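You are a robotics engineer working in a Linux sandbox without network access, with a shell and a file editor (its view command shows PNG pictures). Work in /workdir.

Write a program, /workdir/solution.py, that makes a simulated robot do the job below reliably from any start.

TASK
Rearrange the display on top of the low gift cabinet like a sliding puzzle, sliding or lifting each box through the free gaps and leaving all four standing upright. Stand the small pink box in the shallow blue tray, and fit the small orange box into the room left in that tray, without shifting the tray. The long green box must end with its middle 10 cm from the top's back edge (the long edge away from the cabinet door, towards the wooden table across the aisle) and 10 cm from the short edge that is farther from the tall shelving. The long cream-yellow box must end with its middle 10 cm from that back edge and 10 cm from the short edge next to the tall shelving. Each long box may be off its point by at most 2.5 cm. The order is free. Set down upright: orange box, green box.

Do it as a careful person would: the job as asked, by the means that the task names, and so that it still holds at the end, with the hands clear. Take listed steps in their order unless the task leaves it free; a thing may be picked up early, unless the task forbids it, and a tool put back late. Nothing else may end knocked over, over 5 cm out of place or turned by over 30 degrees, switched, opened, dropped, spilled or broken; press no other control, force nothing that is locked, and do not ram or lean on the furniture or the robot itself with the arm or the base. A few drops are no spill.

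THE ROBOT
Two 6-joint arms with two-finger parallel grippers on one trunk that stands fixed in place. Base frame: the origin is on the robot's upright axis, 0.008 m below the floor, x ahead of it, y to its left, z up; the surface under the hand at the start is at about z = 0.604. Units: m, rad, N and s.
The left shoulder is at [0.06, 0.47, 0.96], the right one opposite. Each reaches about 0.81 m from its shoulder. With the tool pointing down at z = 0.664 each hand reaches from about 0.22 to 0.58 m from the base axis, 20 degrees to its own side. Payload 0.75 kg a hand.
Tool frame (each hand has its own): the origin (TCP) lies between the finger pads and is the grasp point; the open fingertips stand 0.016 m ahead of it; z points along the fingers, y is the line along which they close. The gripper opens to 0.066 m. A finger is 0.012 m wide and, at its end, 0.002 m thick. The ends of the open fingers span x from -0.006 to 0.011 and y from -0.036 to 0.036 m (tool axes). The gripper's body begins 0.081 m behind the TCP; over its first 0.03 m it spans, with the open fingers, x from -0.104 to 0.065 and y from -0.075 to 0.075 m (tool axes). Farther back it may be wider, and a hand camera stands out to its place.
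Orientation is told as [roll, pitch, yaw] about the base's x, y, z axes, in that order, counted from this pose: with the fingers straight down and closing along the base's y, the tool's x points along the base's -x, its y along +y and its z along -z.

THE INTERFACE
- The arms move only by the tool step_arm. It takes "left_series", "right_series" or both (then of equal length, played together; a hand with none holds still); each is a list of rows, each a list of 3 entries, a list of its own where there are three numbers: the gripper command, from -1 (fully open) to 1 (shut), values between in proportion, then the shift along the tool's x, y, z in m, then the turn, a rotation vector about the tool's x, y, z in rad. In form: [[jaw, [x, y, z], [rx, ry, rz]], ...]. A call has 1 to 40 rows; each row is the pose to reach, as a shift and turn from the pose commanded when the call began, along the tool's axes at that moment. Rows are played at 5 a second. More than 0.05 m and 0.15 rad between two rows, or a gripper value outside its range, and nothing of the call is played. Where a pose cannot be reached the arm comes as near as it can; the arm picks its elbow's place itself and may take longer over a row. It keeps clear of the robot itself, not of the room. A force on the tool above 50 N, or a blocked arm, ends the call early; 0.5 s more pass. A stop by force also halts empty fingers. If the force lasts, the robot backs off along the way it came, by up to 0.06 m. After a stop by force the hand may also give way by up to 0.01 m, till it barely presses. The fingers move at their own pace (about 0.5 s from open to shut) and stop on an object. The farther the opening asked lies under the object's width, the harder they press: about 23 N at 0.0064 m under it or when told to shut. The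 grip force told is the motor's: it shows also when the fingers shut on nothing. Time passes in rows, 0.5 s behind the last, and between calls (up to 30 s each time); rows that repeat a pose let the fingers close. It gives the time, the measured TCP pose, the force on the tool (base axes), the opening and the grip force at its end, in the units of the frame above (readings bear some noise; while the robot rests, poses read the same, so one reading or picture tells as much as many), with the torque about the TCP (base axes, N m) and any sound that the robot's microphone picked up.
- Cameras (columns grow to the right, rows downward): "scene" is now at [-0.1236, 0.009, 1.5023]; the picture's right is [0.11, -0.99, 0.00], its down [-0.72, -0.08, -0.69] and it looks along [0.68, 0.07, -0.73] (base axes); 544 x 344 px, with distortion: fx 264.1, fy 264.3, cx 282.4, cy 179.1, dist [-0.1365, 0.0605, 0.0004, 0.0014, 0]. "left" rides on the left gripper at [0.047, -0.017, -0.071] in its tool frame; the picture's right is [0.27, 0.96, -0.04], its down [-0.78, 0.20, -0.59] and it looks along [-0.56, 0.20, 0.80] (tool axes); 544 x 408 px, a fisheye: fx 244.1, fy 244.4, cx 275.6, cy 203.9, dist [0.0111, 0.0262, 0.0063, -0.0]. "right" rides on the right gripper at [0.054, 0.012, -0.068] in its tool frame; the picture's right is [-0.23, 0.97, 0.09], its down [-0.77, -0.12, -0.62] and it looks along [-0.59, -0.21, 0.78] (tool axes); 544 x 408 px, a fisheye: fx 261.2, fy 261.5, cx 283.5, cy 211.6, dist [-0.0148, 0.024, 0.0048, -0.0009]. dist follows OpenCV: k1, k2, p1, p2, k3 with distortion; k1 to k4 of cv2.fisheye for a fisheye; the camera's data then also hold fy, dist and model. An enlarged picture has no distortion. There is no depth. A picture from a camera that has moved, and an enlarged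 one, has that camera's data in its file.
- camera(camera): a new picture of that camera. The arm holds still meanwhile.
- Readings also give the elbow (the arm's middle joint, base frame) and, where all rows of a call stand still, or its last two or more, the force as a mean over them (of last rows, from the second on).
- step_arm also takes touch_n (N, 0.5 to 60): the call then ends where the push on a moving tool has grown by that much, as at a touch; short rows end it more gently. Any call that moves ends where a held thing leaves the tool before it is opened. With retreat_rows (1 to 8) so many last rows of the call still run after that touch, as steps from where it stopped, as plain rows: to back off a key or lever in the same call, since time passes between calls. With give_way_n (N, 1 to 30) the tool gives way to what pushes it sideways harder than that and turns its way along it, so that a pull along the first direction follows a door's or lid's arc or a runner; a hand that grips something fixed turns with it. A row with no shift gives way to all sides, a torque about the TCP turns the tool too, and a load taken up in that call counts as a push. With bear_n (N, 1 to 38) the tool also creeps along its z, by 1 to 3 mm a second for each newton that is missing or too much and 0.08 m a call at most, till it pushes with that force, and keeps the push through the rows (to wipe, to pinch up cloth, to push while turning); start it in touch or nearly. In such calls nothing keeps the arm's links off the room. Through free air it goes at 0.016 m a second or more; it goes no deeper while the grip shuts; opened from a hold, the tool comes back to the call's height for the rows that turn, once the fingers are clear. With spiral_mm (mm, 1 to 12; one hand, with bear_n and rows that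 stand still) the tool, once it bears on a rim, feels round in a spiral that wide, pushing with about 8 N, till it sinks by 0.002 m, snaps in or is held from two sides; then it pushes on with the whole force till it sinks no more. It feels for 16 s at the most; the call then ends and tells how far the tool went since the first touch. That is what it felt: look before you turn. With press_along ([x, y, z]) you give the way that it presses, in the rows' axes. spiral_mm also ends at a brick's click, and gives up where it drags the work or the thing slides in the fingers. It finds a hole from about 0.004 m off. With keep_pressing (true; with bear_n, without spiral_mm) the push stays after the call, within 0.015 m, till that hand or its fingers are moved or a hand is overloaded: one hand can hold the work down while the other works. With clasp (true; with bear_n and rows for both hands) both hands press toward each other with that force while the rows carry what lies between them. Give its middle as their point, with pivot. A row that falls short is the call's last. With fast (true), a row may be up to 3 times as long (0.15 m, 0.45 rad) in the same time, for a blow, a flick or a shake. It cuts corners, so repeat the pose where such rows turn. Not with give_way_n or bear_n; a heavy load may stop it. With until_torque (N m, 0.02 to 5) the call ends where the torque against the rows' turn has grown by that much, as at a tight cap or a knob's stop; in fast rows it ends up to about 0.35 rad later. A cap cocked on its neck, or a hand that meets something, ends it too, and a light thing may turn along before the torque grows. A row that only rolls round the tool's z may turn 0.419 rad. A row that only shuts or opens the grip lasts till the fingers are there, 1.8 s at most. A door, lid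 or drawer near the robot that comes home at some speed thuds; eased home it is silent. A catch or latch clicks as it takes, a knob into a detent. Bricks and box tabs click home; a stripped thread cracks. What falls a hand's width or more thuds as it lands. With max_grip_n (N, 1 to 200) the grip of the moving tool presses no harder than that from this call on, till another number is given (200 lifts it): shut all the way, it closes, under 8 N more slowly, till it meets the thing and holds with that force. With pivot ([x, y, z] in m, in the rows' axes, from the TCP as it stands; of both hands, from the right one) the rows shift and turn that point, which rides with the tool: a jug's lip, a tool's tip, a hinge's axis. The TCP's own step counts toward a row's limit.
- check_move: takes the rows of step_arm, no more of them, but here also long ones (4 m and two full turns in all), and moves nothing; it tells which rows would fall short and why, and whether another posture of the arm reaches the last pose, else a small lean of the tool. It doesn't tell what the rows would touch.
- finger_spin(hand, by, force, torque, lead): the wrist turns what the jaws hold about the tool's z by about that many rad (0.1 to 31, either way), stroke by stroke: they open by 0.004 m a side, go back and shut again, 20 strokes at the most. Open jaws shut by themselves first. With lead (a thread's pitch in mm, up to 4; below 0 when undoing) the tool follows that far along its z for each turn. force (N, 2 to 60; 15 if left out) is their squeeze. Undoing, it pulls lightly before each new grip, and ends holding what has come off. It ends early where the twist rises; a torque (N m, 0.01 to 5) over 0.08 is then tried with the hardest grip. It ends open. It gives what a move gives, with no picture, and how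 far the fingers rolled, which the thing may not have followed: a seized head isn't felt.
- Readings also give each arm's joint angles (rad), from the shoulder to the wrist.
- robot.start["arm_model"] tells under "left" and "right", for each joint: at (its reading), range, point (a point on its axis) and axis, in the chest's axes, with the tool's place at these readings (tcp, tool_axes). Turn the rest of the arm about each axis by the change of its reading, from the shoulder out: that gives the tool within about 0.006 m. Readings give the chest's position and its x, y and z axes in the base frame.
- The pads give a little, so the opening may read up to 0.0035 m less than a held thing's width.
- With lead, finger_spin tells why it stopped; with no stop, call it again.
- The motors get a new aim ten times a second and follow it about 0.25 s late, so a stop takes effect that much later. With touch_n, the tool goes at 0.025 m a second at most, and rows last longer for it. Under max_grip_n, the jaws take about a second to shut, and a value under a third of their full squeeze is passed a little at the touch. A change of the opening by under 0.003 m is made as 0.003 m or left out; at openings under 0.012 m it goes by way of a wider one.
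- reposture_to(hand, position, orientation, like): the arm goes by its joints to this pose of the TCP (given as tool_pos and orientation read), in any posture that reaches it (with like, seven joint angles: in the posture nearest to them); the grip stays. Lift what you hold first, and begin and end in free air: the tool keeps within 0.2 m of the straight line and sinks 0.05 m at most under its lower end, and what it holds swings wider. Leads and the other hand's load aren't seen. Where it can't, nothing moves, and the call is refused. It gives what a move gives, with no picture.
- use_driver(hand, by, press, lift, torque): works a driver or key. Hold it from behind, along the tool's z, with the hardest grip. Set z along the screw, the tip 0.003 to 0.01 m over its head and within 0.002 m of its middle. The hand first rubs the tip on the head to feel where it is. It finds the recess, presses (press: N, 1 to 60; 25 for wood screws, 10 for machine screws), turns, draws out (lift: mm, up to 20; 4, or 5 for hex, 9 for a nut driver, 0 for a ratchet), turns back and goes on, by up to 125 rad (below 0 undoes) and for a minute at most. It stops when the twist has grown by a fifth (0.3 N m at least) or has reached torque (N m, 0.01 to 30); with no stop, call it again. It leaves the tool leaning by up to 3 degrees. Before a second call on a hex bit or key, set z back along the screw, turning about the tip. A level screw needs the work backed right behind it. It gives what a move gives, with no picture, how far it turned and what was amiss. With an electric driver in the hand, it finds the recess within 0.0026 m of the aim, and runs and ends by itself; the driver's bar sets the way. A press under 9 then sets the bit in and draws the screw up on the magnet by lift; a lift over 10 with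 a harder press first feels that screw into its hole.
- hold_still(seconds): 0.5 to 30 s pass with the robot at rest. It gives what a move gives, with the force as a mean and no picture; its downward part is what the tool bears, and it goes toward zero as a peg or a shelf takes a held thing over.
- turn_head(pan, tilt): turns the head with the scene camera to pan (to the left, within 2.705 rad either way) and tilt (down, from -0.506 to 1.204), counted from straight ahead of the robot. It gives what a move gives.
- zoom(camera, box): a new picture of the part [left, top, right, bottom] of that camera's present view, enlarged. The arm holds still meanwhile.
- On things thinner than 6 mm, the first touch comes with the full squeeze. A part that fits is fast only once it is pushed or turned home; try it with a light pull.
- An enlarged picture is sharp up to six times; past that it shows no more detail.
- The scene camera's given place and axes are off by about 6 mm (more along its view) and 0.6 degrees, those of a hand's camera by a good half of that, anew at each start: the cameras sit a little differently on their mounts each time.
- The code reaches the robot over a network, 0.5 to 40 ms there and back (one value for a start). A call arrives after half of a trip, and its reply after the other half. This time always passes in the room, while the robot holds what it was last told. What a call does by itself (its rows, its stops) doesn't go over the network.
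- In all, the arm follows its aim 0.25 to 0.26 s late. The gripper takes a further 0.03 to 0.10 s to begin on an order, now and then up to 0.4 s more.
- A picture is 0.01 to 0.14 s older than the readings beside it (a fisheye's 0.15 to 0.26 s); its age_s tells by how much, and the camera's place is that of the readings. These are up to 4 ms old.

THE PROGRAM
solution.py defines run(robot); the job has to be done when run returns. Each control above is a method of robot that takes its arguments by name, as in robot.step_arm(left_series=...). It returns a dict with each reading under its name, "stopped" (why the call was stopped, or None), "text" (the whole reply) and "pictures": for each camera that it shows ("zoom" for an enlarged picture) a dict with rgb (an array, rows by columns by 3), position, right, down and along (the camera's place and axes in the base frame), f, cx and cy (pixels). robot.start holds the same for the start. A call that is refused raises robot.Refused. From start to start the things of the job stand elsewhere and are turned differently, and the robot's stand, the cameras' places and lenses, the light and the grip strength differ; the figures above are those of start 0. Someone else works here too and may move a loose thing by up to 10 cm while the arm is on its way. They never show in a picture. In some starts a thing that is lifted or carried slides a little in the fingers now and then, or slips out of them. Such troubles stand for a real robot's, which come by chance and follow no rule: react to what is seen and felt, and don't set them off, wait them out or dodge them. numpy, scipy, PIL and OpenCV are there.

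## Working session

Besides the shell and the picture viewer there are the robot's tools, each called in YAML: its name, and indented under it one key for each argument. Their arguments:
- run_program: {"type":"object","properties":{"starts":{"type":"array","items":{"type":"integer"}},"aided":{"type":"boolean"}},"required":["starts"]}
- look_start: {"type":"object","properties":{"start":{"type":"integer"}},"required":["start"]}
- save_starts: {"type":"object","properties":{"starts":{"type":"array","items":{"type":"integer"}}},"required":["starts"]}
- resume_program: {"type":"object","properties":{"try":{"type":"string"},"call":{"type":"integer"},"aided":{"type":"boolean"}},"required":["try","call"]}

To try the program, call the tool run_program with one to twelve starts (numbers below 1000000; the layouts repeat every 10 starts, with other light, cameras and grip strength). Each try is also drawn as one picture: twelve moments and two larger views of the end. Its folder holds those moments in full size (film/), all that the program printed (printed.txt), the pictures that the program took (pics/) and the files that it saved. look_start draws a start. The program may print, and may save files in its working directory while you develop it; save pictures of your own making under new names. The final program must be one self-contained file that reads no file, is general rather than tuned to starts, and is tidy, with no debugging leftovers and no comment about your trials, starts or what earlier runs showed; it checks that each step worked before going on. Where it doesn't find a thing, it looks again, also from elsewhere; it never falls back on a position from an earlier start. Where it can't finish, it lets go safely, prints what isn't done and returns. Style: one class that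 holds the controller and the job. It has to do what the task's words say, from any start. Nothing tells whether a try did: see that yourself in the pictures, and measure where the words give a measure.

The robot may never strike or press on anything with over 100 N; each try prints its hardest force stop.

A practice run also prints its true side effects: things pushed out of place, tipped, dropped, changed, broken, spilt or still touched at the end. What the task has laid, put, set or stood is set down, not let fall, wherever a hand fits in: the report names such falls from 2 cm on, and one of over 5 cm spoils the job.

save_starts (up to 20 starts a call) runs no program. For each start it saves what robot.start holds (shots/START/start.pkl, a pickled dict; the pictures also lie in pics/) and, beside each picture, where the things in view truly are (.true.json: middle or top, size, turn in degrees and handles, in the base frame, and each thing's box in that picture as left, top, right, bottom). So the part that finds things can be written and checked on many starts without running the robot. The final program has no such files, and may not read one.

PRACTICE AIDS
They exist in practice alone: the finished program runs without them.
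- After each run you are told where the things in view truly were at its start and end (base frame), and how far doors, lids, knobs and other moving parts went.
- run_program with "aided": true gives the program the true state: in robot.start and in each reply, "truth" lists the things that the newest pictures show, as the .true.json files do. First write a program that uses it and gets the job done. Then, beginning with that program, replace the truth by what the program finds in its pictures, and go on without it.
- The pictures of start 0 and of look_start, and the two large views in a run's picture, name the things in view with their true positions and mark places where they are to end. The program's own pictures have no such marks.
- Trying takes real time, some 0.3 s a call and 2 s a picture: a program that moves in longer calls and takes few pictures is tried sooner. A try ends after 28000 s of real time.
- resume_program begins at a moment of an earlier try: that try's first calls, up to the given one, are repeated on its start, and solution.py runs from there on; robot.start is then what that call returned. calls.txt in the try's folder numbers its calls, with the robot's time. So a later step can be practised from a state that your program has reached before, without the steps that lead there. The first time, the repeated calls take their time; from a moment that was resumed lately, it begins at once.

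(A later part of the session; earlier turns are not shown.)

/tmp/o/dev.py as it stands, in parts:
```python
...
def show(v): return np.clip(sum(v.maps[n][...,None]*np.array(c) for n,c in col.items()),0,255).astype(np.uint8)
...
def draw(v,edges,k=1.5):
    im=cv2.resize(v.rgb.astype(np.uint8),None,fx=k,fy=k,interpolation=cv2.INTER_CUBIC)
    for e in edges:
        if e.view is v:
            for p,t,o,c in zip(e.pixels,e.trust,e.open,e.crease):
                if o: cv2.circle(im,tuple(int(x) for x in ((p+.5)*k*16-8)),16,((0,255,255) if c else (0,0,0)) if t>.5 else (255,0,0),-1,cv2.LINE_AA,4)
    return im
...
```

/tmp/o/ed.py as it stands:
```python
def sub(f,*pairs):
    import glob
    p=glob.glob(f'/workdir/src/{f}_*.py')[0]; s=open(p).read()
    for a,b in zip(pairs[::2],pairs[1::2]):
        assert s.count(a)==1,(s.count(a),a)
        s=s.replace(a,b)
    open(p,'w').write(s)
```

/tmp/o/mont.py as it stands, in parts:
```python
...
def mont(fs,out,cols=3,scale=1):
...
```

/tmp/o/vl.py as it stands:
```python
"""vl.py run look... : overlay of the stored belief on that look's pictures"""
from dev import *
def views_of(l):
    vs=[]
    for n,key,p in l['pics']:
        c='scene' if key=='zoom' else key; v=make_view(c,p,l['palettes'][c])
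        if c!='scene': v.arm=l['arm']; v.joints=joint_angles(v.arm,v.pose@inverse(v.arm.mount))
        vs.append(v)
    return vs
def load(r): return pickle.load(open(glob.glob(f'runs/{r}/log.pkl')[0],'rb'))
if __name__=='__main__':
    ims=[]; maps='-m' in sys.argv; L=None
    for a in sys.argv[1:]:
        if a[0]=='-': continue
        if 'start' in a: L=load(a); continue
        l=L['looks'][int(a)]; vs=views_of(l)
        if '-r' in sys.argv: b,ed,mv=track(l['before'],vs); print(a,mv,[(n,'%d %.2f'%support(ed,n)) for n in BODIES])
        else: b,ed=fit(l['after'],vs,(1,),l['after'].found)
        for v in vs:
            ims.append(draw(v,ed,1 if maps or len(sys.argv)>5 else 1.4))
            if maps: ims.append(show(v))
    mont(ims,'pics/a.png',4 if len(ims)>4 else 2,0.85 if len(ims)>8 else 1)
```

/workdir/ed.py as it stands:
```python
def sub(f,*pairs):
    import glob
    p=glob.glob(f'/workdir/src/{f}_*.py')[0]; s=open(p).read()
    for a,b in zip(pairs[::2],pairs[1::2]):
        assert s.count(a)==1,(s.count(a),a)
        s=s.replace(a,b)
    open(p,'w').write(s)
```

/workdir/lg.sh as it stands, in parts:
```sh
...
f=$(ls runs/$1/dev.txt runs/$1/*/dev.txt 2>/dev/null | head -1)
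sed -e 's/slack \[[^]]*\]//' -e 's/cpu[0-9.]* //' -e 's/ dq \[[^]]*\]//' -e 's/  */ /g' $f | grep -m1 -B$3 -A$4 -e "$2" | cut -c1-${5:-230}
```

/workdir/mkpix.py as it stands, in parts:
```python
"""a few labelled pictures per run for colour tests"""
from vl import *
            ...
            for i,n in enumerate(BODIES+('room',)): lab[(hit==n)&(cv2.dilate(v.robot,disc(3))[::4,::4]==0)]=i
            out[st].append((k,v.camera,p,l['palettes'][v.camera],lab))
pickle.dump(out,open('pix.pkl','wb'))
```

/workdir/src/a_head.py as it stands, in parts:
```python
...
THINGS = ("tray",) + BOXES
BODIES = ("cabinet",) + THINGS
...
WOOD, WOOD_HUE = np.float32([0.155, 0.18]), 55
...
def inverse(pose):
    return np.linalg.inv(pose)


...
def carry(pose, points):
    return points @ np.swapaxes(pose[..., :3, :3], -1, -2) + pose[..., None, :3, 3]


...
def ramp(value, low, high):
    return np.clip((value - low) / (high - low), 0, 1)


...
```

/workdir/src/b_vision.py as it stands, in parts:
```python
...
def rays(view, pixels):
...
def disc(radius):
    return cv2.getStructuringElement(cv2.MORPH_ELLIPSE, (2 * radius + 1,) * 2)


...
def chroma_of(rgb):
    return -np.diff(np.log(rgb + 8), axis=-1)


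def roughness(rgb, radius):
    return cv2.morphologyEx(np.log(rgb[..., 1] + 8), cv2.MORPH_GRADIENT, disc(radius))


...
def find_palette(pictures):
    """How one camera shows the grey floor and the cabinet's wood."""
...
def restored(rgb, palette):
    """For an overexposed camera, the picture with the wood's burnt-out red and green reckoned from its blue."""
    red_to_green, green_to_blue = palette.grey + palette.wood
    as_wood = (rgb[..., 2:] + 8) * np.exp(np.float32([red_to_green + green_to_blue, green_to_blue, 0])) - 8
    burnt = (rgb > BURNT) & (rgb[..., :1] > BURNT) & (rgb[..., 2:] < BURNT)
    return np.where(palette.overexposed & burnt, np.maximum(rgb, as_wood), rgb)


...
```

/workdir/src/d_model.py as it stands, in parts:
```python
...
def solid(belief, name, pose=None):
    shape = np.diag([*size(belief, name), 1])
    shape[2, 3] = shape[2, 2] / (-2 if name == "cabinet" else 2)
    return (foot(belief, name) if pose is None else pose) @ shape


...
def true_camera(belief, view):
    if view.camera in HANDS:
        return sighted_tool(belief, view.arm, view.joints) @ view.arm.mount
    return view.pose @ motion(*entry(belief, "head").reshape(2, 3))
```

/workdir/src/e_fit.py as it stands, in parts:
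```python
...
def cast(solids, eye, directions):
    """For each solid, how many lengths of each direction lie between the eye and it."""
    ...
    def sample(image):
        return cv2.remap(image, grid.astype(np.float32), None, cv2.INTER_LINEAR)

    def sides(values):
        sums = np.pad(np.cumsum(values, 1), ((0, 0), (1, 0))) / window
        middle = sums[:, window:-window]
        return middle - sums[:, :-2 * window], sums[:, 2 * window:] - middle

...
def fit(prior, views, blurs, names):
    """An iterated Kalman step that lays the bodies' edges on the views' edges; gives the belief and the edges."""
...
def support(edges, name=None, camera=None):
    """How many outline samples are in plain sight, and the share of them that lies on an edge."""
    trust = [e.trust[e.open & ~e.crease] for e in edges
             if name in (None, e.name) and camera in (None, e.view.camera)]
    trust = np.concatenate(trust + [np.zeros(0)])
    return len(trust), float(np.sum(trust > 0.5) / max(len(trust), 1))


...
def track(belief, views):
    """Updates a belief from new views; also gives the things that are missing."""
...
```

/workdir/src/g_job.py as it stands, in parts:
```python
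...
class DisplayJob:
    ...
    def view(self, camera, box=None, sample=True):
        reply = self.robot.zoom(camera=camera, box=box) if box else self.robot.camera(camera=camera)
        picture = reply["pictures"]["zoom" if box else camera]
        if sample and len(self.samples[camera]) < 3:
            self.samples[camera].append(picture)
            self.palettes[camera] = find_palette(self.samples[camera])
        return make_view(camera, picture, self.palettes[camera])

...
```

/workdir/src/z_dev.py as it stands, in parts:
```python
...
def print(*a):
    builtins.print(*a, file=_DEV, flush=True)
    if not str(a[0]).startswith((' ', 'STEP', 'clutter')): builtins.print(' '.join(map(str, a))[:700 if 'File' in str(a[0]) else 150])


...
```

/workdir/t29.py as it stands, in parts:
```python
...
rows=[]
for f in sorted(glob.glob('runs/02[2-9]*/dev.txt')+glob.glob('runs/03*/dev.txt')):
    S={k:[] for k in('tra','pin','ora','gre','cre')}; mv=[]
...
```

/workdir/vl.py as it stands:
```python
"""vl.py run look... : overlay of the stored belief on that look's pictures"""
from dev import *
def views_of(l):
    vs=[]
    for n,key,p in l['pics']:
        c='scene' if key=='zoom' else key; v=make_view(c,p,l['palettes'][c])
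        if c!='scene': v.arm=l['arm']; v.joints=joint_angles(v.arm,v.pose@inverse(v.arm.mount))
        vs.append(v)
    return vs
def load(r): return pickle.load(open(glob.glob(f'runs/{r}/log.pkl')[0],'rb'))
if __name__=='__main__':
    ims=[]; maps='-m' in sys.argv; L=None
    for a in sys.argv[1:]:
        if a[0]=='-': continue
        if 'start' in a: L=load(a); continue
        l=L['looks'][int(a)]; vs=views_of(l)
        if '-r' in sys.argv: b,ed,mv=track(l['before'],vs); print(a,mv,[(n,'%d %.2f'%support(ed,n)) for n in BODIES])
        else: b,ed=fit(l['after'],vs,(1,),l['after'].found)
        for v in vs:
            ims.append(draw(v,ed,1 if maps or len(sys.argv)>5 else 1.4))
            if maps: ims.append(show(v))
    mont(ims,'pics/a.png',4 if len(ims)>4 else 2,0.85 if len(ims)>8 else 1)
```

View /workdir/pics/a.png

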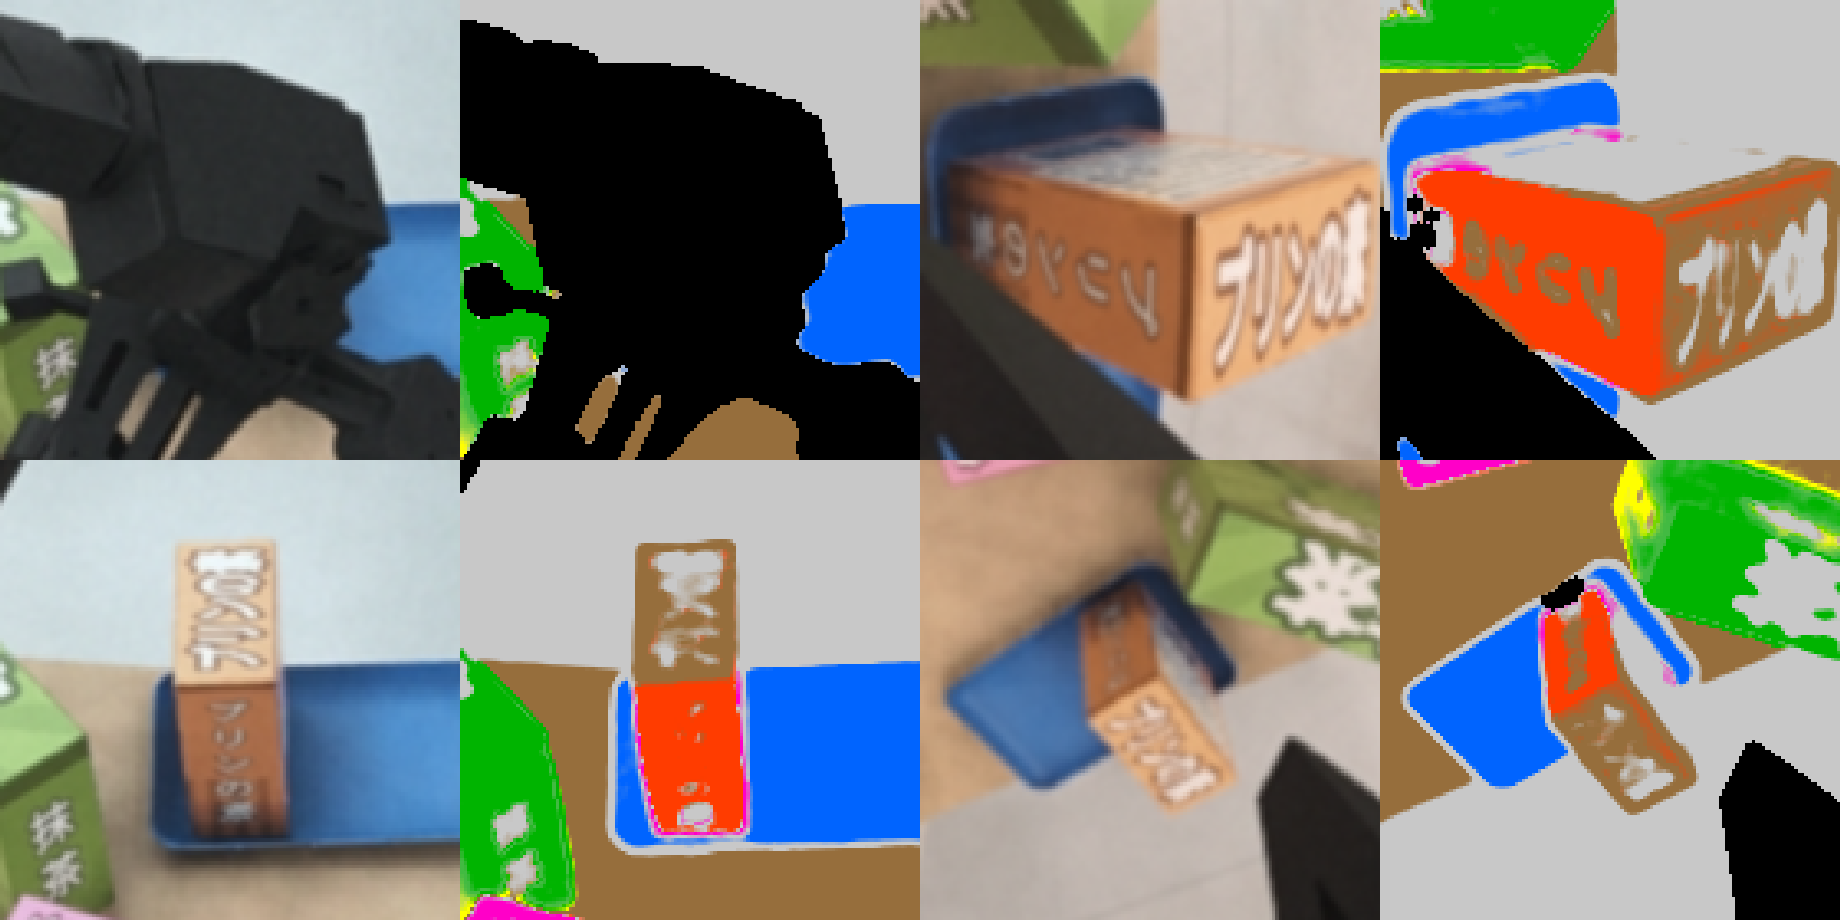

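```bash
cd /workdir && cat mkpix.py; cat > t30.py <<'E'
"""colours of wood and of the orange top in logged looks"""
from vl import *
out=[]
for r in sorted(glob.glob('runs/02[2-9]*')+glob.glob('runs/03*')):
    try: D=pickle.load(open(r+'/log.pkl','rb'))
    except Exception: continue
    L=D['looks']
    if len(L)<10: continue
    pals={}
    for cam in ('scene','left','right'):
        ps=[D['start']['pictures'][cam]]+([p for n,k,p in D['pics'] if k in('scene','zoom')] if cam=='scene' else [p for l in L for n,k,p in l['pics'] if k==cam])[:2]
        pals[cam]=find_palette(ps)
    for k in range(1,len(L),max(3,len(L)//10)):
        l=L[k]; l['palettes']=pals; b=l['after']
        try: solids={n:solid(b,n) for n in BODIES}; vs=views_of(l)
        except Exception as e: print(r,e); break
        for v in vs:
            pal=pals[v.camera]; viv=np.sqrt(np.linalg.norm(pal.wood)/np.linalg.norm(WOOD))
            cells=np.argwhere(((roughness(v.rgb,1)<.08)&(cv2.dilate(v.robot,disc(3))==0))[::2,::2])*2; cam=true_camera(b,v)
            s=rays(v,cells[:,::-1])@cam[:3,:3].T; d=cast(solids,cam[:3,3],s); who=d.argmin(0); dep=d.min(0); ok=np.isfinite(dep); P=cam[:3,3]+s*np.where(ok,dep,0)[:,None]
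            rgb=restored(v.rgb,pal)[tuple(cells.T)]; ch=(chroma_of(rgb)-pal.grey)/viv; w=pal.wood/viv
            F=np.c_[v.rgb[tuple(cells.T)].mean(1)/pal.level,ch@w/(w@w),ch@np.array([w[1],-w[0]])/np.linalg.norm(w),v.maps['cabinet'][tuple(cells.T)],v.maps['orange'][tuple(cells.T)]].astype(np.float32)
            for n,lim in(('cabinet',.44),('orange',.47)):
                q=carry(inverse(solids[n]),P); m=ok&(who==BODIES.index(n))&(q[:,2]>.499)&(np.abs(q[:,:2]).max(1)<lim)
                f=F[m]
                if len(f)>400: f=f[np.random.choice(len(f),400,False)]
                out.append((r[5:],v.camera,n,f))
pickle.dump(out,open('pix2.pkl','wb'))
E
time python3 t30.py
```

```text
"""a few labelled pictures per run for colour tests"""
from vl import *
import os
S=pickle.load(open('survey.pkl','rb')); out=pickle.load(open('pix.pkl','rb')) if os.path.exists('pix.pkl') else {}
for st,D in S.items():
    if st in out: continue
    L=load(D['run']); out[st]=[]
    for k in range(1,len(L['looks']),4):
        l=L['looks'][k]; b=l['after']; T=l['truth']
        d={n:solid(b,n)[:3,3]-T[n]['centre'] for n in THINGS}; m=np.median(list(d.values()),0)
        if max(np.abs(d[n]-m).max() for n in THINGS)>.005: continue
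        for v,(_,_,p) in zip(views_of(l),l['pics']):
            cam=true_camera(b,v); H,W=v.robot.shape; g=np.stack(np.meshgrid(np.arange(0,W,4),np.arange(0,H,4)),-1)
            hit=first_hit({n:solid(b,n) for n in BODIES},cam[:3,3],rays(v,g.reshape(-1,2))@cam[:3,:3].T).reshape(g.shape[:2])
            lab=np.full(hit.shape,-1,np.int8)
            for i,n in enumerate(BODIES+('room',)): lab[(hit==n)&(cv2.dilate(v.robot,disc(3))[::4,::4]==0)]=i
            out[st].append((k,v.camera,p,l['palettes'][v.camera],lab))
pickle.dump(out,open('pix.pkl','wb'))
real	2m10.868s
user	2m17.458s
sys	0m2.947s
```

```bash
cd /workdir && cat > t31.py <<'E'
import pickle,numpy as np,collections
np.set_printoptions(precision=2,suppress=True,linewidth=200)
O=pickle.load(open('pix2.pkl','rb')); D=collections.defaultdict(list)
for r,c,n,f in O: D[r,c,n].append(f)
D={k:np.vstack(v) for k,v in D.items()}
rows=[]
for (r,c,n),f in D.items():
    if n=='orange':
        f=f[f[:,1]>.6]
        if len(f)>30: rows.append((f[:,3].mean(),r,c,len(f),np.median(f[:,:3],0)))
rows.sort(key=lambda r:-r[0]); print(len(rows))
for r in rows[:16]: print('%.2f'%r[0],*r[1:])
for cams in(('scene',),('left','right')):
  W=np.vstack([f for (r,c,n),f in D.items() if n=='cabinet' and c in cams and '9188' not in r])
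  for lo,hi in zip((.8,.9,1,1.05,1.1,1.15,1.2),(.9,1,1.05,1.1,1.15,1.2,2)):
    m=(W[:,0]>=lo)&(W[:,0]<hi)
    if m.any(): print(cams,lo,m.sum(),'warmth',np.percentile(W[m,1],(50,90,99,99.7)),'red',np.percentile(W[m,2],(50,90,99,99.7)))
E
python3 t31.py
```

```text
234
0.96 039_start131617 right 169 [1.13 0.92 0.02]
0.96 029_start1300 right 99 [1.13 0.83 0.02]
0.96 037_start10 right 44 [1.22 0.8  0.01]
0.90 024_start31 right 45 [1.07 0.99 0.01]
0.86 036_start20005 right 58 [1.   0.85 0.03]
0.81 039_start131617 scene 374 [1.14 1.27 0.01]
0.76 026_start50 right 346 [ 1.1   1.07 -0.01]
0.69 039_start131617 left 1218 [0.99 1.34 0.  ]
0.69 024_start49 right 87 [ 1.15  1.38 -0.01]
0.64 022_start37 right 96 [ 1.12  1.39 -0.03]
0.60 023_start37 right 87 [ 1.17  1.4  -0.03]
0.51 027_start67 scene 538 [ 1.18  1.46 -0.  ]
0.48 023_start41 right 333 [0.95 1.52 0.02]
0.44 023_start45 right 69 [1.08 0.86 0.05]
0.43 026_start41 right 61 [1.01 1.32 0.05]
0.43 024_start45 right 42 [0.99 0.86 0.06]
('scene',) 0.8 128846 warmth [1.09 1.18 1.27 1.32] red [0.   0.02 0.04 0.05]
('scene',) 0.9 90608 warmth [1.02 1.08 1.14 1.19] red [0.   0.01 0.03 0.04]
('scene',) 1 15677 warmth [0.95 1.02 1.06 1.1 ] red [0.   0.01 0.03 0.12]
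('scene',) 1.05 7136 warmth [0.91 0.97 1.02 1.11] red [0.   0.01 0.03 0.08]
('scene',) 1.1 2381 warmth [0.86 0.91 0.97 1.15] red [0.01 0.02 0.03 0.05]
('scene',) 1.15 542 warmth [0.82 0.86 0.91 0.92] red [0.01 0.02 0.03 0.03]
('scene',) 1.2 99 warmth [0.8  0.83 0.85 0.85] red [0.   0.01 0.02 0.02]
('left', 'right') 0.8 104094 warmth [1.06 1.16 1.27 1.35] red [0.   0.02 0.04 0.05]
('left', 'right') 0.9 114384 warmth [1.01 1.09 1.18 1.23] red [0.   0.01 0.03 0.04]
('left', 'right') 1 39342 warmth [0.97 1.05 1.12 1.16] red [-0.    0.01  0.02  0.03]
('left', 'right') 1.05 19594 warmth [0.95 1.03 1.09 1.13] red [-0.    0.01  0.02  0.03]
('left', 'right') 1.1 8153 warmth [0.93 1.   1.06 1.09] red [-0.    0.01  0.02  0.03]
('left', 'right') 1.15 2194 warmth [0.91 0.98 1.02 1.05] red [-0.    0.01  0.02  0.03]
('left', 'right') 1.2 468 warmth [0.87 0.93 0.96 1.08] red [0.   0.01 0.02 0.03]
```

```bash
cd /workdir && sed -i "s/if not hasattr(b0,'dropped'): b0.dropped=frozenset()/x=getattr(b0,'dropped',None); b0.dropped=frozenset([x] if isinstance(x,str) else x or ())/" t32.py && time (python3 t32.py base 0 2 & python3 t32.py base 1 2; wait) 2>&1 | tail -5; python3 t33.py base 2>&1 | tail -40
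```

```text
== base 486 support mean [97.4 88.6 87.5 81.9 83.2 73.8] p3 [91.4 50.9 64.8 46.2 56.  43.9] err mean [0.9 0.7 1.3 1.3 1.4] p99 [ 2.4  2.  21.6  3.4  3.8]
   ('022_start37', 21) [] [] [ 0.9  1.7 21.5  1.8  2. ]
   ('022_start37', 26) [] [] [ 0.2  2.  20.1  1.4  2.3]
   ('022_start37', 31) [] [] [ 0.9  1.  22.3  1.1  3.1]
   ('022_start37', 36) [] [] [ 0.3  1.6 22.6  1.5  2.4]
   ('023_start41', 6) ['cream'] [] [0.6 1.1 1.  0.  2.6]
   ('024_start49', 21) ['pink'] [] [0.7 2.  0.1 1.1 0.6]
   ('025_start53', 1) ['tray', 'pink', 'orange', 'green', 'cream'] [] [1.5 1.1 1.3 3.6 1.9]
   ('025_start57', 36) ['pink'] [] [0.2 1.4 2.8 1.9 0.5]
   ('026_start53', 1) ['tray', 'pink', 'orange', 'green', 'cream'] [] [1.6 0.7 1.4 3.3 2.3]
   ('027_start64', 1) ['pink'] [] [0.6 0.6 1.5 1.8 2.8]
   ('027_start64', 11) ['cream'] [] [ 1.4  0.7  0.5  0.8 15.3]
   ('029_start2411', 1) ['tray', 'green'] [] [0.4 1.  0.5 0.6 0.6]
   ('036_start2411', 1) ['tray', 'green'] [] [0.4 1.  0.4 0.7 0.5]
   ('039_start131617', 26) ['orange'] ['orange'] [ 0.2  1.9 22.9  3.1  1.5]
   ('039_start131617', 32) ['orange'] ['orange'] [ 0.2  2.  21.4  2.9  1.4]
   ('039_start131617', 38) ['orange'] [] [ 0.3  1.9 25.5  2.9  1.4]
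   ('039_start131617', 46) ['orange'] ['orange'] [ 0.3  1.9 20.   2.8  1.3]
   ('039_start131617', 52) ['orange'] ['orange'] [ 0.3  1.9 20.5  2.8  1.3]
   ('039_start131617', 58) ['orange'] [] [ 0.3  1.9 28.5  2.7  1.3]
   ('039_start131617', 64) ['orange'] ['orange'] [ 0.3  1.8 19.1  2.6  1.2]
real	6m46.292s
user	12m4.967s
sys	0m55.176s
```

```bash
cd /workdir && sed -i "s/^R=\[r for r in R if os.path.exists(r+'\/log.pkl')\]/R=[r for r in R if os.path.exists(r+'\/log.pkl') and (len(sys.argv)<5 or any(a in r for a in sys.argv[4:]))]/" t32.py && cat > /tmp/fixA.py <<'E'
import sys; sys.path.insert(0,'/workdir')
from ed import sub
sub('e','''    inside, spill = sides(sample(view.maps[edge.name]))
''','''    # In bright light a box may look like the wood, which misleads only where wood is behind it.
    pale = (edge.behind != "cabinet")[:, None] * sample(view.maps["cabinet"]) if edge.name in WOODLIKE else 0
    inside, spill = sides(sample(view.maps[edge.name]) + pale)
''')
sub('a','''WOOD, WOOD_HUE = np.float32([0.155, 0.18]), 55
''','''WOOD, WOOD_HUE, WOODLIKE = np.float32([0.155, 0.18]), 55, ("orange", "cream")
''')
E
cat > /tmp/fixB.py <<'E'
import sys; sys.path.insert(0,'/workdir')
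from ed import sub
sub('b','''np.interp(light, (0.5, 0.8, 1.0), (2.0, 1.7, 1.45))''','''np.interp(light, (0.5, 0.8, 1.0, 1.15), (2.0, 1.65, 1.32, 1.2))''','ramp(excess, 0.15, -0.15)','ramp(excess, 0.12, -0.12)')
E
go() { (python3 t32.py $1 0 2 131617 start37 & python3 t32.py $1 1 2 131617 start37; wait) 2>&1 | tail -3; python3 t33.py $1; }
python3 /tmp/fixA.py; go A; cp old/src038/*.py src/; python3 /tmp/fixB.py; go B; python3 /tmp/fixA.py; go AB
```

```text
== A 30 support mean [95.8 95.2 88.2 72.4 73.3 85.9] p3 [92.5 74.1 68.8 41.6 53.6 77.6] err mean [0.9 1.2 4.  1.5 2.2] p99 [ 1.9  2.1 23.1  2.4  3.3]
   ('022_start37', 21) [] [] [ 0.8  1.6 21.4  1.8  2. ]
   ('022_start37', 26) [] [] [ 0.2  2.  20.2  1.4  2.3]
   ('022_start37', 31) [] [] [ 0.9  1.  22.2  1.1  3. ]
   ('022_start37', 36) [] [] [ 1.3  0.7 23.4  1.   3.4]
== B 30 support mean [95.7 92.8 88.2 64.6 73.5 82.7] p3 [92.5 72.8 68.3 34.1 54.5 74.4] err mean [0.6 1.4 8.5 1.8 1.8] p99 [ 1.7  2.1 27.7  3.1  3.1]
   ('022_start37', 21) [] [] [ 0.9  1.7 21.4  1.8  2. ]
   ('022_start37', 26) [] [] [ 1.   1.1 22.6  0.9  3.1]
   ('022_start37', 31) [] [] [ 0.9  1.  22.2  1.   3.1]
   ('022_start37', 36) [] [] [ 0.3  1.6 22.8  1.5  2.4]
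   ('039_start131617', 26) ['orange'] [] [ 0.2  1.9 28.9  3.2  1.5]
   ('039_start131617', 32) ['orange'] ['orange'] [ 0.2  2.  21.   2.9  1.5]
   ('039_start131617', 46) ['orange'] [] [ 0.4  1.9 23.5  2.8  1.3]
   ('039_start131617', 52) ['orange'] ['orange'] [ 0.3  1.9 19.9  2.8  1.3]
   ('039_start131617', 58) ['orange'] [] [ 0.3  1.9 22.8  2.6  1.3]
   ('039_start131617', 64) ['orange'] [] [ 0.3  1.8 24.7  2.6  1.2]
== AB 30 support mean [95.8 95.2 88.4 74.9 73.4 85.8] p3 [92.5 73.8 69.7 40.8 53.6 77.5] err mean [0.9 1.2 4.  1.5 2.1] p99 [ 1.9  2.1 23.   2.4  3.4]
   ('022_start37', 21) [] [] [ 0.8  1.6 21.5  1.8  2. ]
   ('022_start37', 26) [] [] [ 0.1  2.  20.2  1.4  2.3]
   ('022_start37', 31) [] [] [ 0.9  0.9 22.1  1.1  3. ]
   ('022_start37', 36) [] [] [ 1.2  0.7 23.4  1.   3.4]
```

```bash
cd /workdir && grep -v "drive\|jaws" runs/022_start37/dev.txt | sed -e 's/slack \[[^]]*\]//' -e 's/cpu[0-9.]* //' -e 's/  */ /g' | cut -c1-200 | grep -m2 -B6 "ERR orange"; cat > v24.py <<'E'
"""v24.py run looks: replay with present palettes"""
from vl import *
D=load(sys.argv[1]); L=D['looks']; ims=[]
for k in map(int,sys.argv[2:]):
    l=L[k]; l['palettes']={cam:find_palette([D['start']['pictures'][cam]]+([p for n,kk,p in D['pics'] if kk in('scene','zoom')] if cam=='scene' else [p for x in L[:k+1] for n,kk,p in x['pics'] if kk==cam])[:2]) for cam in('scene','left','right')}
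    b0=l['before']; x=getattr(b0,'dropped',None); b0.dropped=frozenset([x] if isinstance(x,str) else x or ())
    vs=views_of(l); b,miss=track(b0,vs); ed=fit(b,vs,(1,),BODIES)[1]; T=l['truth']
    def e(b):
        d={n:solid(b,n)[:3,3]-T[n]['centre'] for n in THINGS}; m=np.median(list(d.values()),0); return np.array([1e3*np.linalg.norm(d[n]-m) for n in THINGS])
    print(k,miss,e(b0),e(b),['%d/%.2f'%support(ed,n) for n in THINGS])
    for v in vs: ims+=[draw(v,ed,1),show(v)]
mont(ims,'pics/a.png',4,.85)
E
python3 v24.py 022_start37 16 17 18 19 20 21 | cut -c1-200;  python3 v24.py 022_start37 21 26 36
```

```text
 look15 #79 t128 cab 97/115 tra 98/81 pin 73/80 ora 94/117 gre 92/95 cre 85/121 hand 89/288 
STEP orange left free lean -10 grasp [ 0. 0. 88.9] goal [559.4 199. 605. ] 191 vias 2 cost 1.10
 look16 #84 t134 cab 95/96 tra 100/86 pin 72/90 ora 91/143 gre 93/65 cre 81/124 hand 86/321 
 look17 #87 t138 cab 98/88 tra 100/45 pin 39/89 ora 84/171 gre 91/34 cre 85/84 hand 73/238 
 look18 #91 t145 cab 96/82 tra 100/79 pin 72/94 ora 89/156 gre 96/54 cre 80/95 hand 84/281 HELD [-1.1 0.6] depth 18.9 lean -9.3 side 0.1 twist 0.4 gap -6.7 
STEP orange left held lean -9 grasp [-1.1 0.6 88.2] goal [559.7 199.2 605.3] 191 vias 2 cost 0.97
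 look19 #94 t152 cab 94/99 tra 99/117 pin 91/47 ora 40/157 gre 56/137 cre 92/93 hand 54/321 HELD [-1.6 0.2] depth 1.2 lean -8.9 side -0.1 twist 0.4 gap -6.7 ERR orange [ 0. 0. -16.4] tilt 1
STEP orange left held lean -9 grasp [ -1.6 0.2 106. ] goal [559.8 198.9 605.2] 191 vias 0 cost 0.39
 look20 #97 t155 cab 93/100 tra 97/117 pin 95/47 ora 38/147 gre 58/134 cre 90/91 hand 54/309 HELD [-1.1 -0.5] depth -4.3 lean -10.5 side -0.3 twist 0.4 gap -6.7 ERR orange [ -0.6 0.4 -22.1] tilt 1
16 [] [0.8 1.5 0.7 1.4 2.3] [1.  1.3 0.5 1.5 2.1] ['85/1.00', '93/0.72', '143/0.94', '65/0.94', '123/0.84']
17 [] [1.  1.3 0.5 1.5 2.1] [0.5 2.3 1.2 1.8 1.5] ['45/1.00', '90/0.39', '171/0.83', '34/0.91', '83/0.86']
18 [] [0.6 2.2 2.4 1.8 1.6] [1.5 0.7 0.6 0.9 2.6] ['79/1.00', '94/0.71', '155/0.85', '54/0.93', '95/0.81']
19 [] [1.2 1.3 0.7 1.3 2. ] [0.8 1.2 0.4 1.2 2.7] ['117/1.00', '47/0.91', '139/0.78', '126/0.61', '92/0.91']
20 [] [ 0.7  1.2 16.6  0.9  2.7] [ 0.2  1.9 20.7  1.5  2.1] ['119/0.97', '47/0.94', '142/0.44', '134/0.59', '92/0.91']
21 [] [ 1.1  0.9 21.1  0.8  2.7] [ 0.8  1.6 21.5  1.8  2. ] ['108/1.00', '47/0.94', '147/0.41', '156/0.58', '95/0.93']
21 [] [ 1.1  0.9 21.1  0.8  2.7] [ 0.8  1.6 21.5  1.8  2. ] ['108/1.00', '47/0.94', '147/0.41', '156/0.58', '95/0.93']
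26 [] [ 0.5  1.4 22.2  1.2  2.7] [ 0.1  2.  20.2  1.4  2.3] ['116/0.98', '47/0.94', '137/0.46', '137/0.59', '92/0.91']
36 [] [ 0.4  1.6 27.4  1.5  2.3] [ 1.2  0.7 23.4  1.   3.4] ['115/1.00', '47/0.91', '148/0.36', '138/0.57', '96/0.92']
```

View /workdir/pics/a.png

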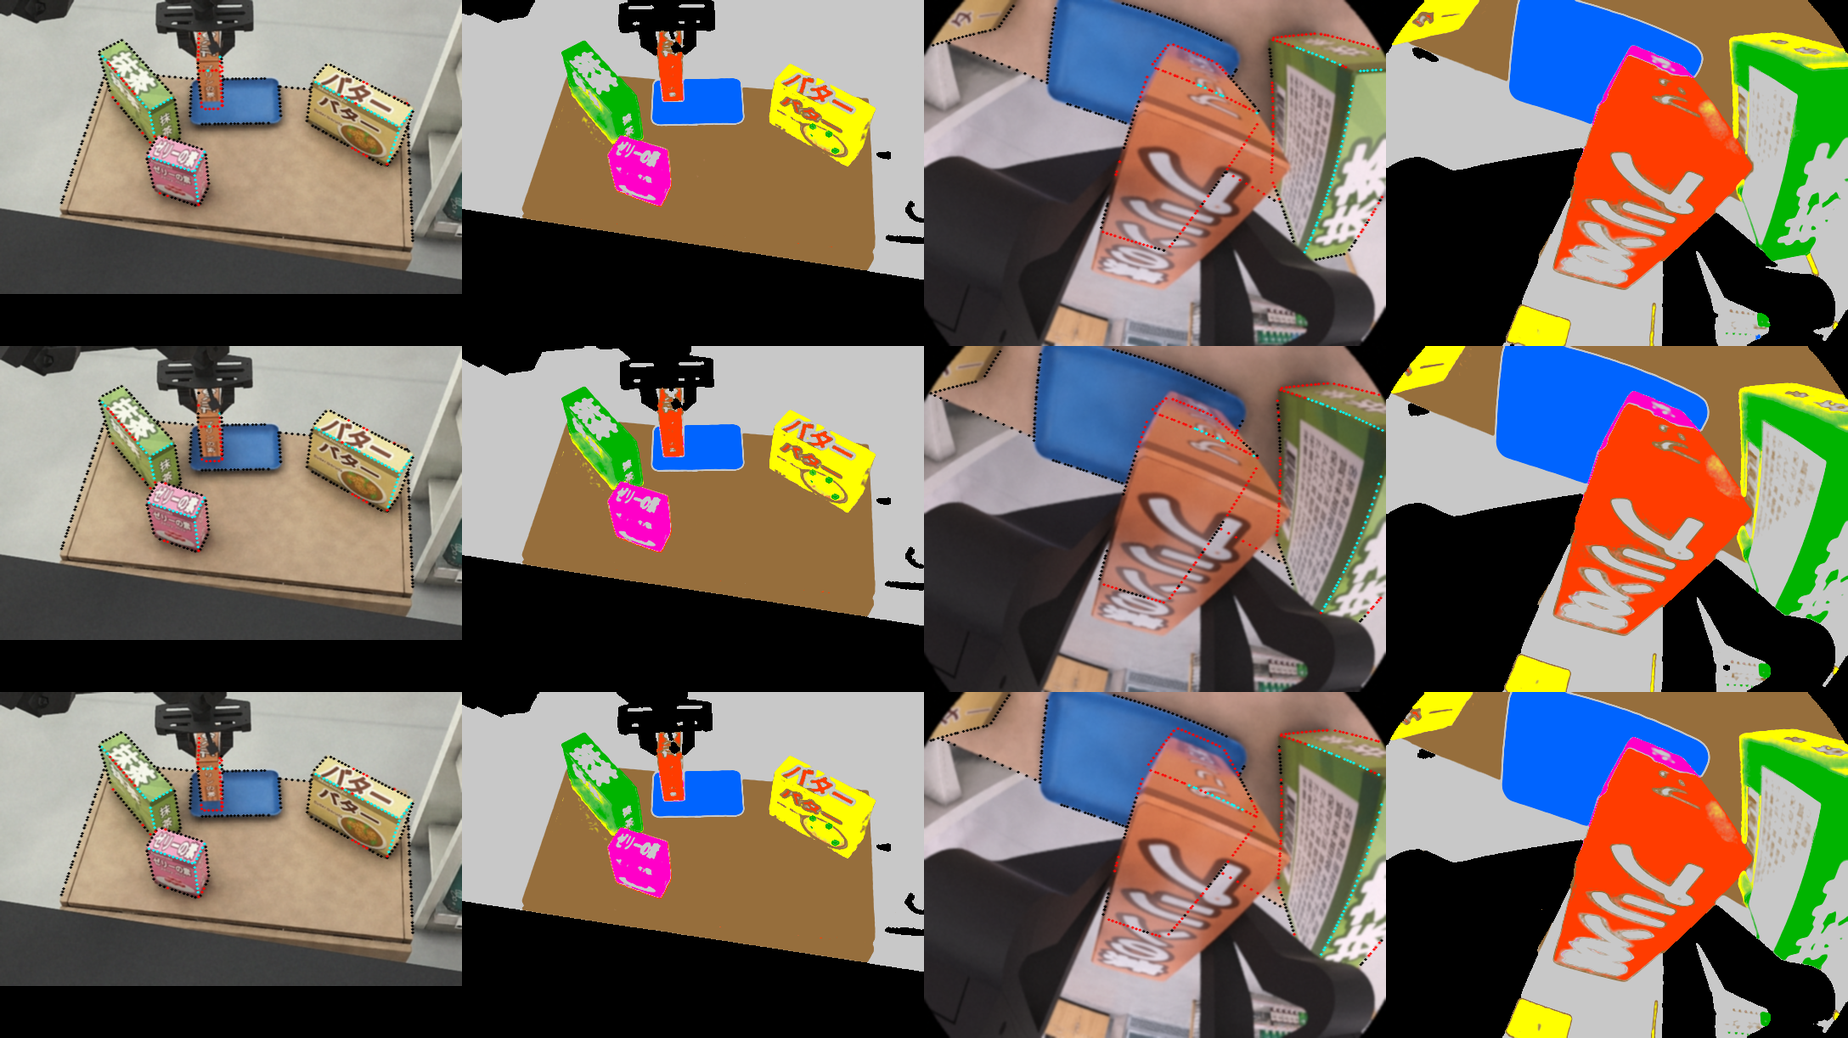

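```bash
cd /workdir && for f in src/*.py; do diff old/src038/$(basename $f) $f; done; time (python3 t32.py AB 0 2 & python3 t32.py AB 1 2; wait) 2>&1 | tail -5; python3 t33.py base | head -1; python3 t33.py AB 2>&1 | tail -40
```

```text
30c30
< WOOD, WOOD_HUE = np.float32([0.155, 0.18]), 55
---
> WOOD, WOOD_HUE, WOODLIKE = np.float32([0.155, 0.18]), 55, ("orange", "cream")
105c105
<     excess = warmth - np.interp(light, (0.5, 0.8, 1.0), (2.0, 1.7, 1.45))
---
>     excess = warmth - np.interp(light, (0.5, 0.8, 1.0, 1.15), (2.0, 1.65, 1.32, 1.2))
109c109
<               * ramp(warmth, 0.35, 0.65) * ramp(excess, 0.15, -0.15))
---
>               * ramp(warmth, 0.35, 0.65) * ramp(excess, 0.12, -0.12))
94c94,96
<     inside, spill = sides(sample(view.maps[edge.name]))
---
>     # In bright light a box may look like the wood, which misleads only where wood is behind it.
>     pale = (edge.behind != "cabinet")[:, None] * sample(view.maps["cabinet"]) if edge.name in WOODLIKE else 0
>     inside, spill = sides(sample(view.maps[edge.name]) + pale)
== base 486 support mean [97.4 88.6 87.5 81.9 83.2 73.8] p3 [91.4 50.9 64.8 46.2 56.  43.9] err mean [0.9 0.7 1.3 1.3 1.4] p99 [ 2.4  2.  21.6  3.4  3.8]
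== AB 486 support mean [97.4 88.7 87.5 83.9 83.2 75.8] p3 [91.4 50.9 64.6 59.2 55.9 49.4] err mean [0.9 0.7 1.  1.3 1.4] p99 [2.4 2.1 3.2 3.4 3.8]
   ('022_start37', 21) [] [] [ 0.8  1.6 21.5  1.8  2. ]
   ('022_start37', 26) [] [] [ 0.1  2.  20.2  1.4  2.3]
   ('022_start37', 31) [] [] [ 0.9  0.9 22.1  1.1  3. ]
   ('022_start37', 36) [] [] [ 1.2  0.7 23.4  1.   3.4]
   ('023_start41', 6) ['cream'] [] [0.6 1.1 0.9 0.  2.7]
   ('024_start49', 21) ['pink'] [] [0.6 2.1 0.  1.  0.6]
   ('025_start53', 1) ['tray', 'pink', 'orange', 'green', 'cream'] [] [1.5 1.  1.4 3.5 1.9]
   ('025_start57', 36) ['pink'] [] [0.2 1.2 2.7 1.9 0.5]
   ('026_start53', 1) ['tray', 'pink', 'orange', 'green', 'cream'] [] [1.6 0.7 1.4 3.2 2.3]
   ('027_start64', 1) ['pink', 'cream'] [] [0.6 0.7 1.5 1.7 2.5]
   ('027_start64', 11) ['cream'] [] [ 1.4  0.7  0.5  0.8 14.9]
   ('027_start66', 26) ['cream'] [] [0.  0.8 1.4 0.5 3.7]
   ('036_start2411', 1) ['tray', 'green'] [] [0.4 1.  0.4 0.7 0.5]
real	6m58.273s
user	12m31.954s
sys	0m58.385s
```

```bash
cd /workdir && python3 v24.py 027_start66 26 && cp pics/a.png /tmp/a1.png && python3 v24.py 027_start64 10 11 && python3 -c "
from PIL import Image
a,b=Image.open('/tmp/a1.png'),Image.open('pics/a.png'); c=Image.new('RGB',(max(a.width,b.width),a.height+b.height)); c.paste(a,(0,0)); c.paste(b,(0,a.height)); c.save('pics/a.png')"; for r in 027_start66 027_start64; do grep "look" runs/$r/dev.txt | sed -e 's/slack \[[^]]*\]//' -e 's/cpu[0-9.]* //' -e 's/  */ /g' | cut -c1-170 | sed -n '10,14p;25,29p'; done
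```

```text
26 [] [0.6 0.2 1.2 1.  1.1] [0.  0.8 1.4 0.5 3.7] ['45/0.91', '48/1.00', '161/0.96', '55/0.73', '96/0.40']
10 [] [1.  0.2 0.6 1.4 0.4] [1.2 0.3 0.4 1.3 0.1] ['59/0.92', '38/0.95', '131/0.95', '92/0.88', '93/0.55']
11 [] [1.2 0.4 0.5 1.2 0.1] [ 1.4  0.7  0.5  0.8 14.9] ['61/0.90', '38/0.95', '138/0.86', '79/0.86', '78/0.45']
 look9 #58 t81 cab 100/121 tra 97/111 pin 100/121 ora 100/27 gre 67/71 cre 37/107 hand 87/232 
 look10 #61 t88 cab 99/132 tra 95/60 pin 98/67 ora 81/80 gre 74/158 cre 45/111 hand 79/267 
 look11 #65 t94 cab 98/133 tra 96/53 pin 100/80 ora 73/83 gre 77/161 cre 40/120 hand 73/297 
 look12 #68 t98 cab 97/107 tra 93/46 pin 97/79 ora 80/70 gre 77/152 cre 50/101 hand 77/224 
 look13 #72 t105 cab 98/104 tra 92/51 pin 100/64 ora 72/59 gre 81/170 cre 45/93 hand 77/209 HELD [-0.5 1.2] depth 18.0 lean 0.6 side -1.0 twist 0.3 gap -4.6 
 look24 #120 t194 cab 98/112 tra 88/45 pin 100/48 ora 95/104 gre 76/56 cre 55/117 hand 81/133 
 look25 #125 t200 cab 100/97 tra 91/45 pin 100/48 ora 96/137 gre 72/55 cre 39/97 hand 79/135 
 look26 #128 t204 cab 100/91 tra 91/45 pin 100/48 ora 98/161 gre 72/55 cre 39/97 hand 89/162 
 look27 #132 t213 cab 98/95 tra 88/45 pin 100/48 ora 83/149 gre 72/55 cre 44/115 hand 73/172 HELD [-1.7 0.8] depth 17.9 lean -10.0 side 0.3 twist -0.5 gap -6.4 
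 look28 #135 t222 cab 98/103 tra 91/45 pin 100/48 ora 79/149 gre 74/55 cre 51/115 hand 71/181 HELD [-0.8 0.8] depth 17.9 lean -9.2 side 0.3 twist -0.3 gap -6.4 
 look9 #54 t75 cab 98/111 tra 87/49 pin 94/38 ora 98/102 gre 88/104 cre 40/93 hand 81/229 
 look10 #58 t80 cab 98/110 tra 91/59 pin 94/38 ora 96/132 gre 87/91 cre 48/93 hand 86/258 
 look11 #61 t84 cab 97/79 tra 88/61 pin 94/38 ora 94/138 gre 86/79 cre 45/77 hand 94/215 MOVED [('cream', 16)] MISSING [] ERR cream [-11.2 -10.3 -0.1] tilt 0
 look12 #65 t89 cab 96/110 tra 90/54 pin 94/38 ora 90/98 gre 86/106 cre 48/95 hand 80/233 MOVED [('cream', 16)] MISSING [] 
 look13 #69 t95 cab 98/110 tra 91/59 pin 94/38 ora 93/131 gre 88/93 cre 44/93 hand 83/259 
 look24 #110 t176 cab 98/90 tra 50/16 pin 54/51 ora 47/46 gre 77/129 cre 50/61 hand 60/170 HELD [-1. -0.8] depth 10.5 lean -0.7 side 0.0 twist -0.4 gap -4.6 
 look25 #117 t188 cab 100/151 tra 48/27 pin 84/77 ora 64/54 gre 77/163 cre 47/69 hand 78/291 
 look26 #120 t196 cab 100/132 tra 56/32 pin 76/34 ora 59/44 gre 75/64 cre 72/148 hand 79/194 
 look27 #124 t203 cab 99/123 tra 52/19 pin 79/34 ora 53/39 gre 73/65 cre 74/147 hand 82/167 
 look28 #127 t209 cab 99/105 tra 50/14 pin 79/34 ora 71/28 gre 74/63 cre 62/119 hand 71/117 
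```

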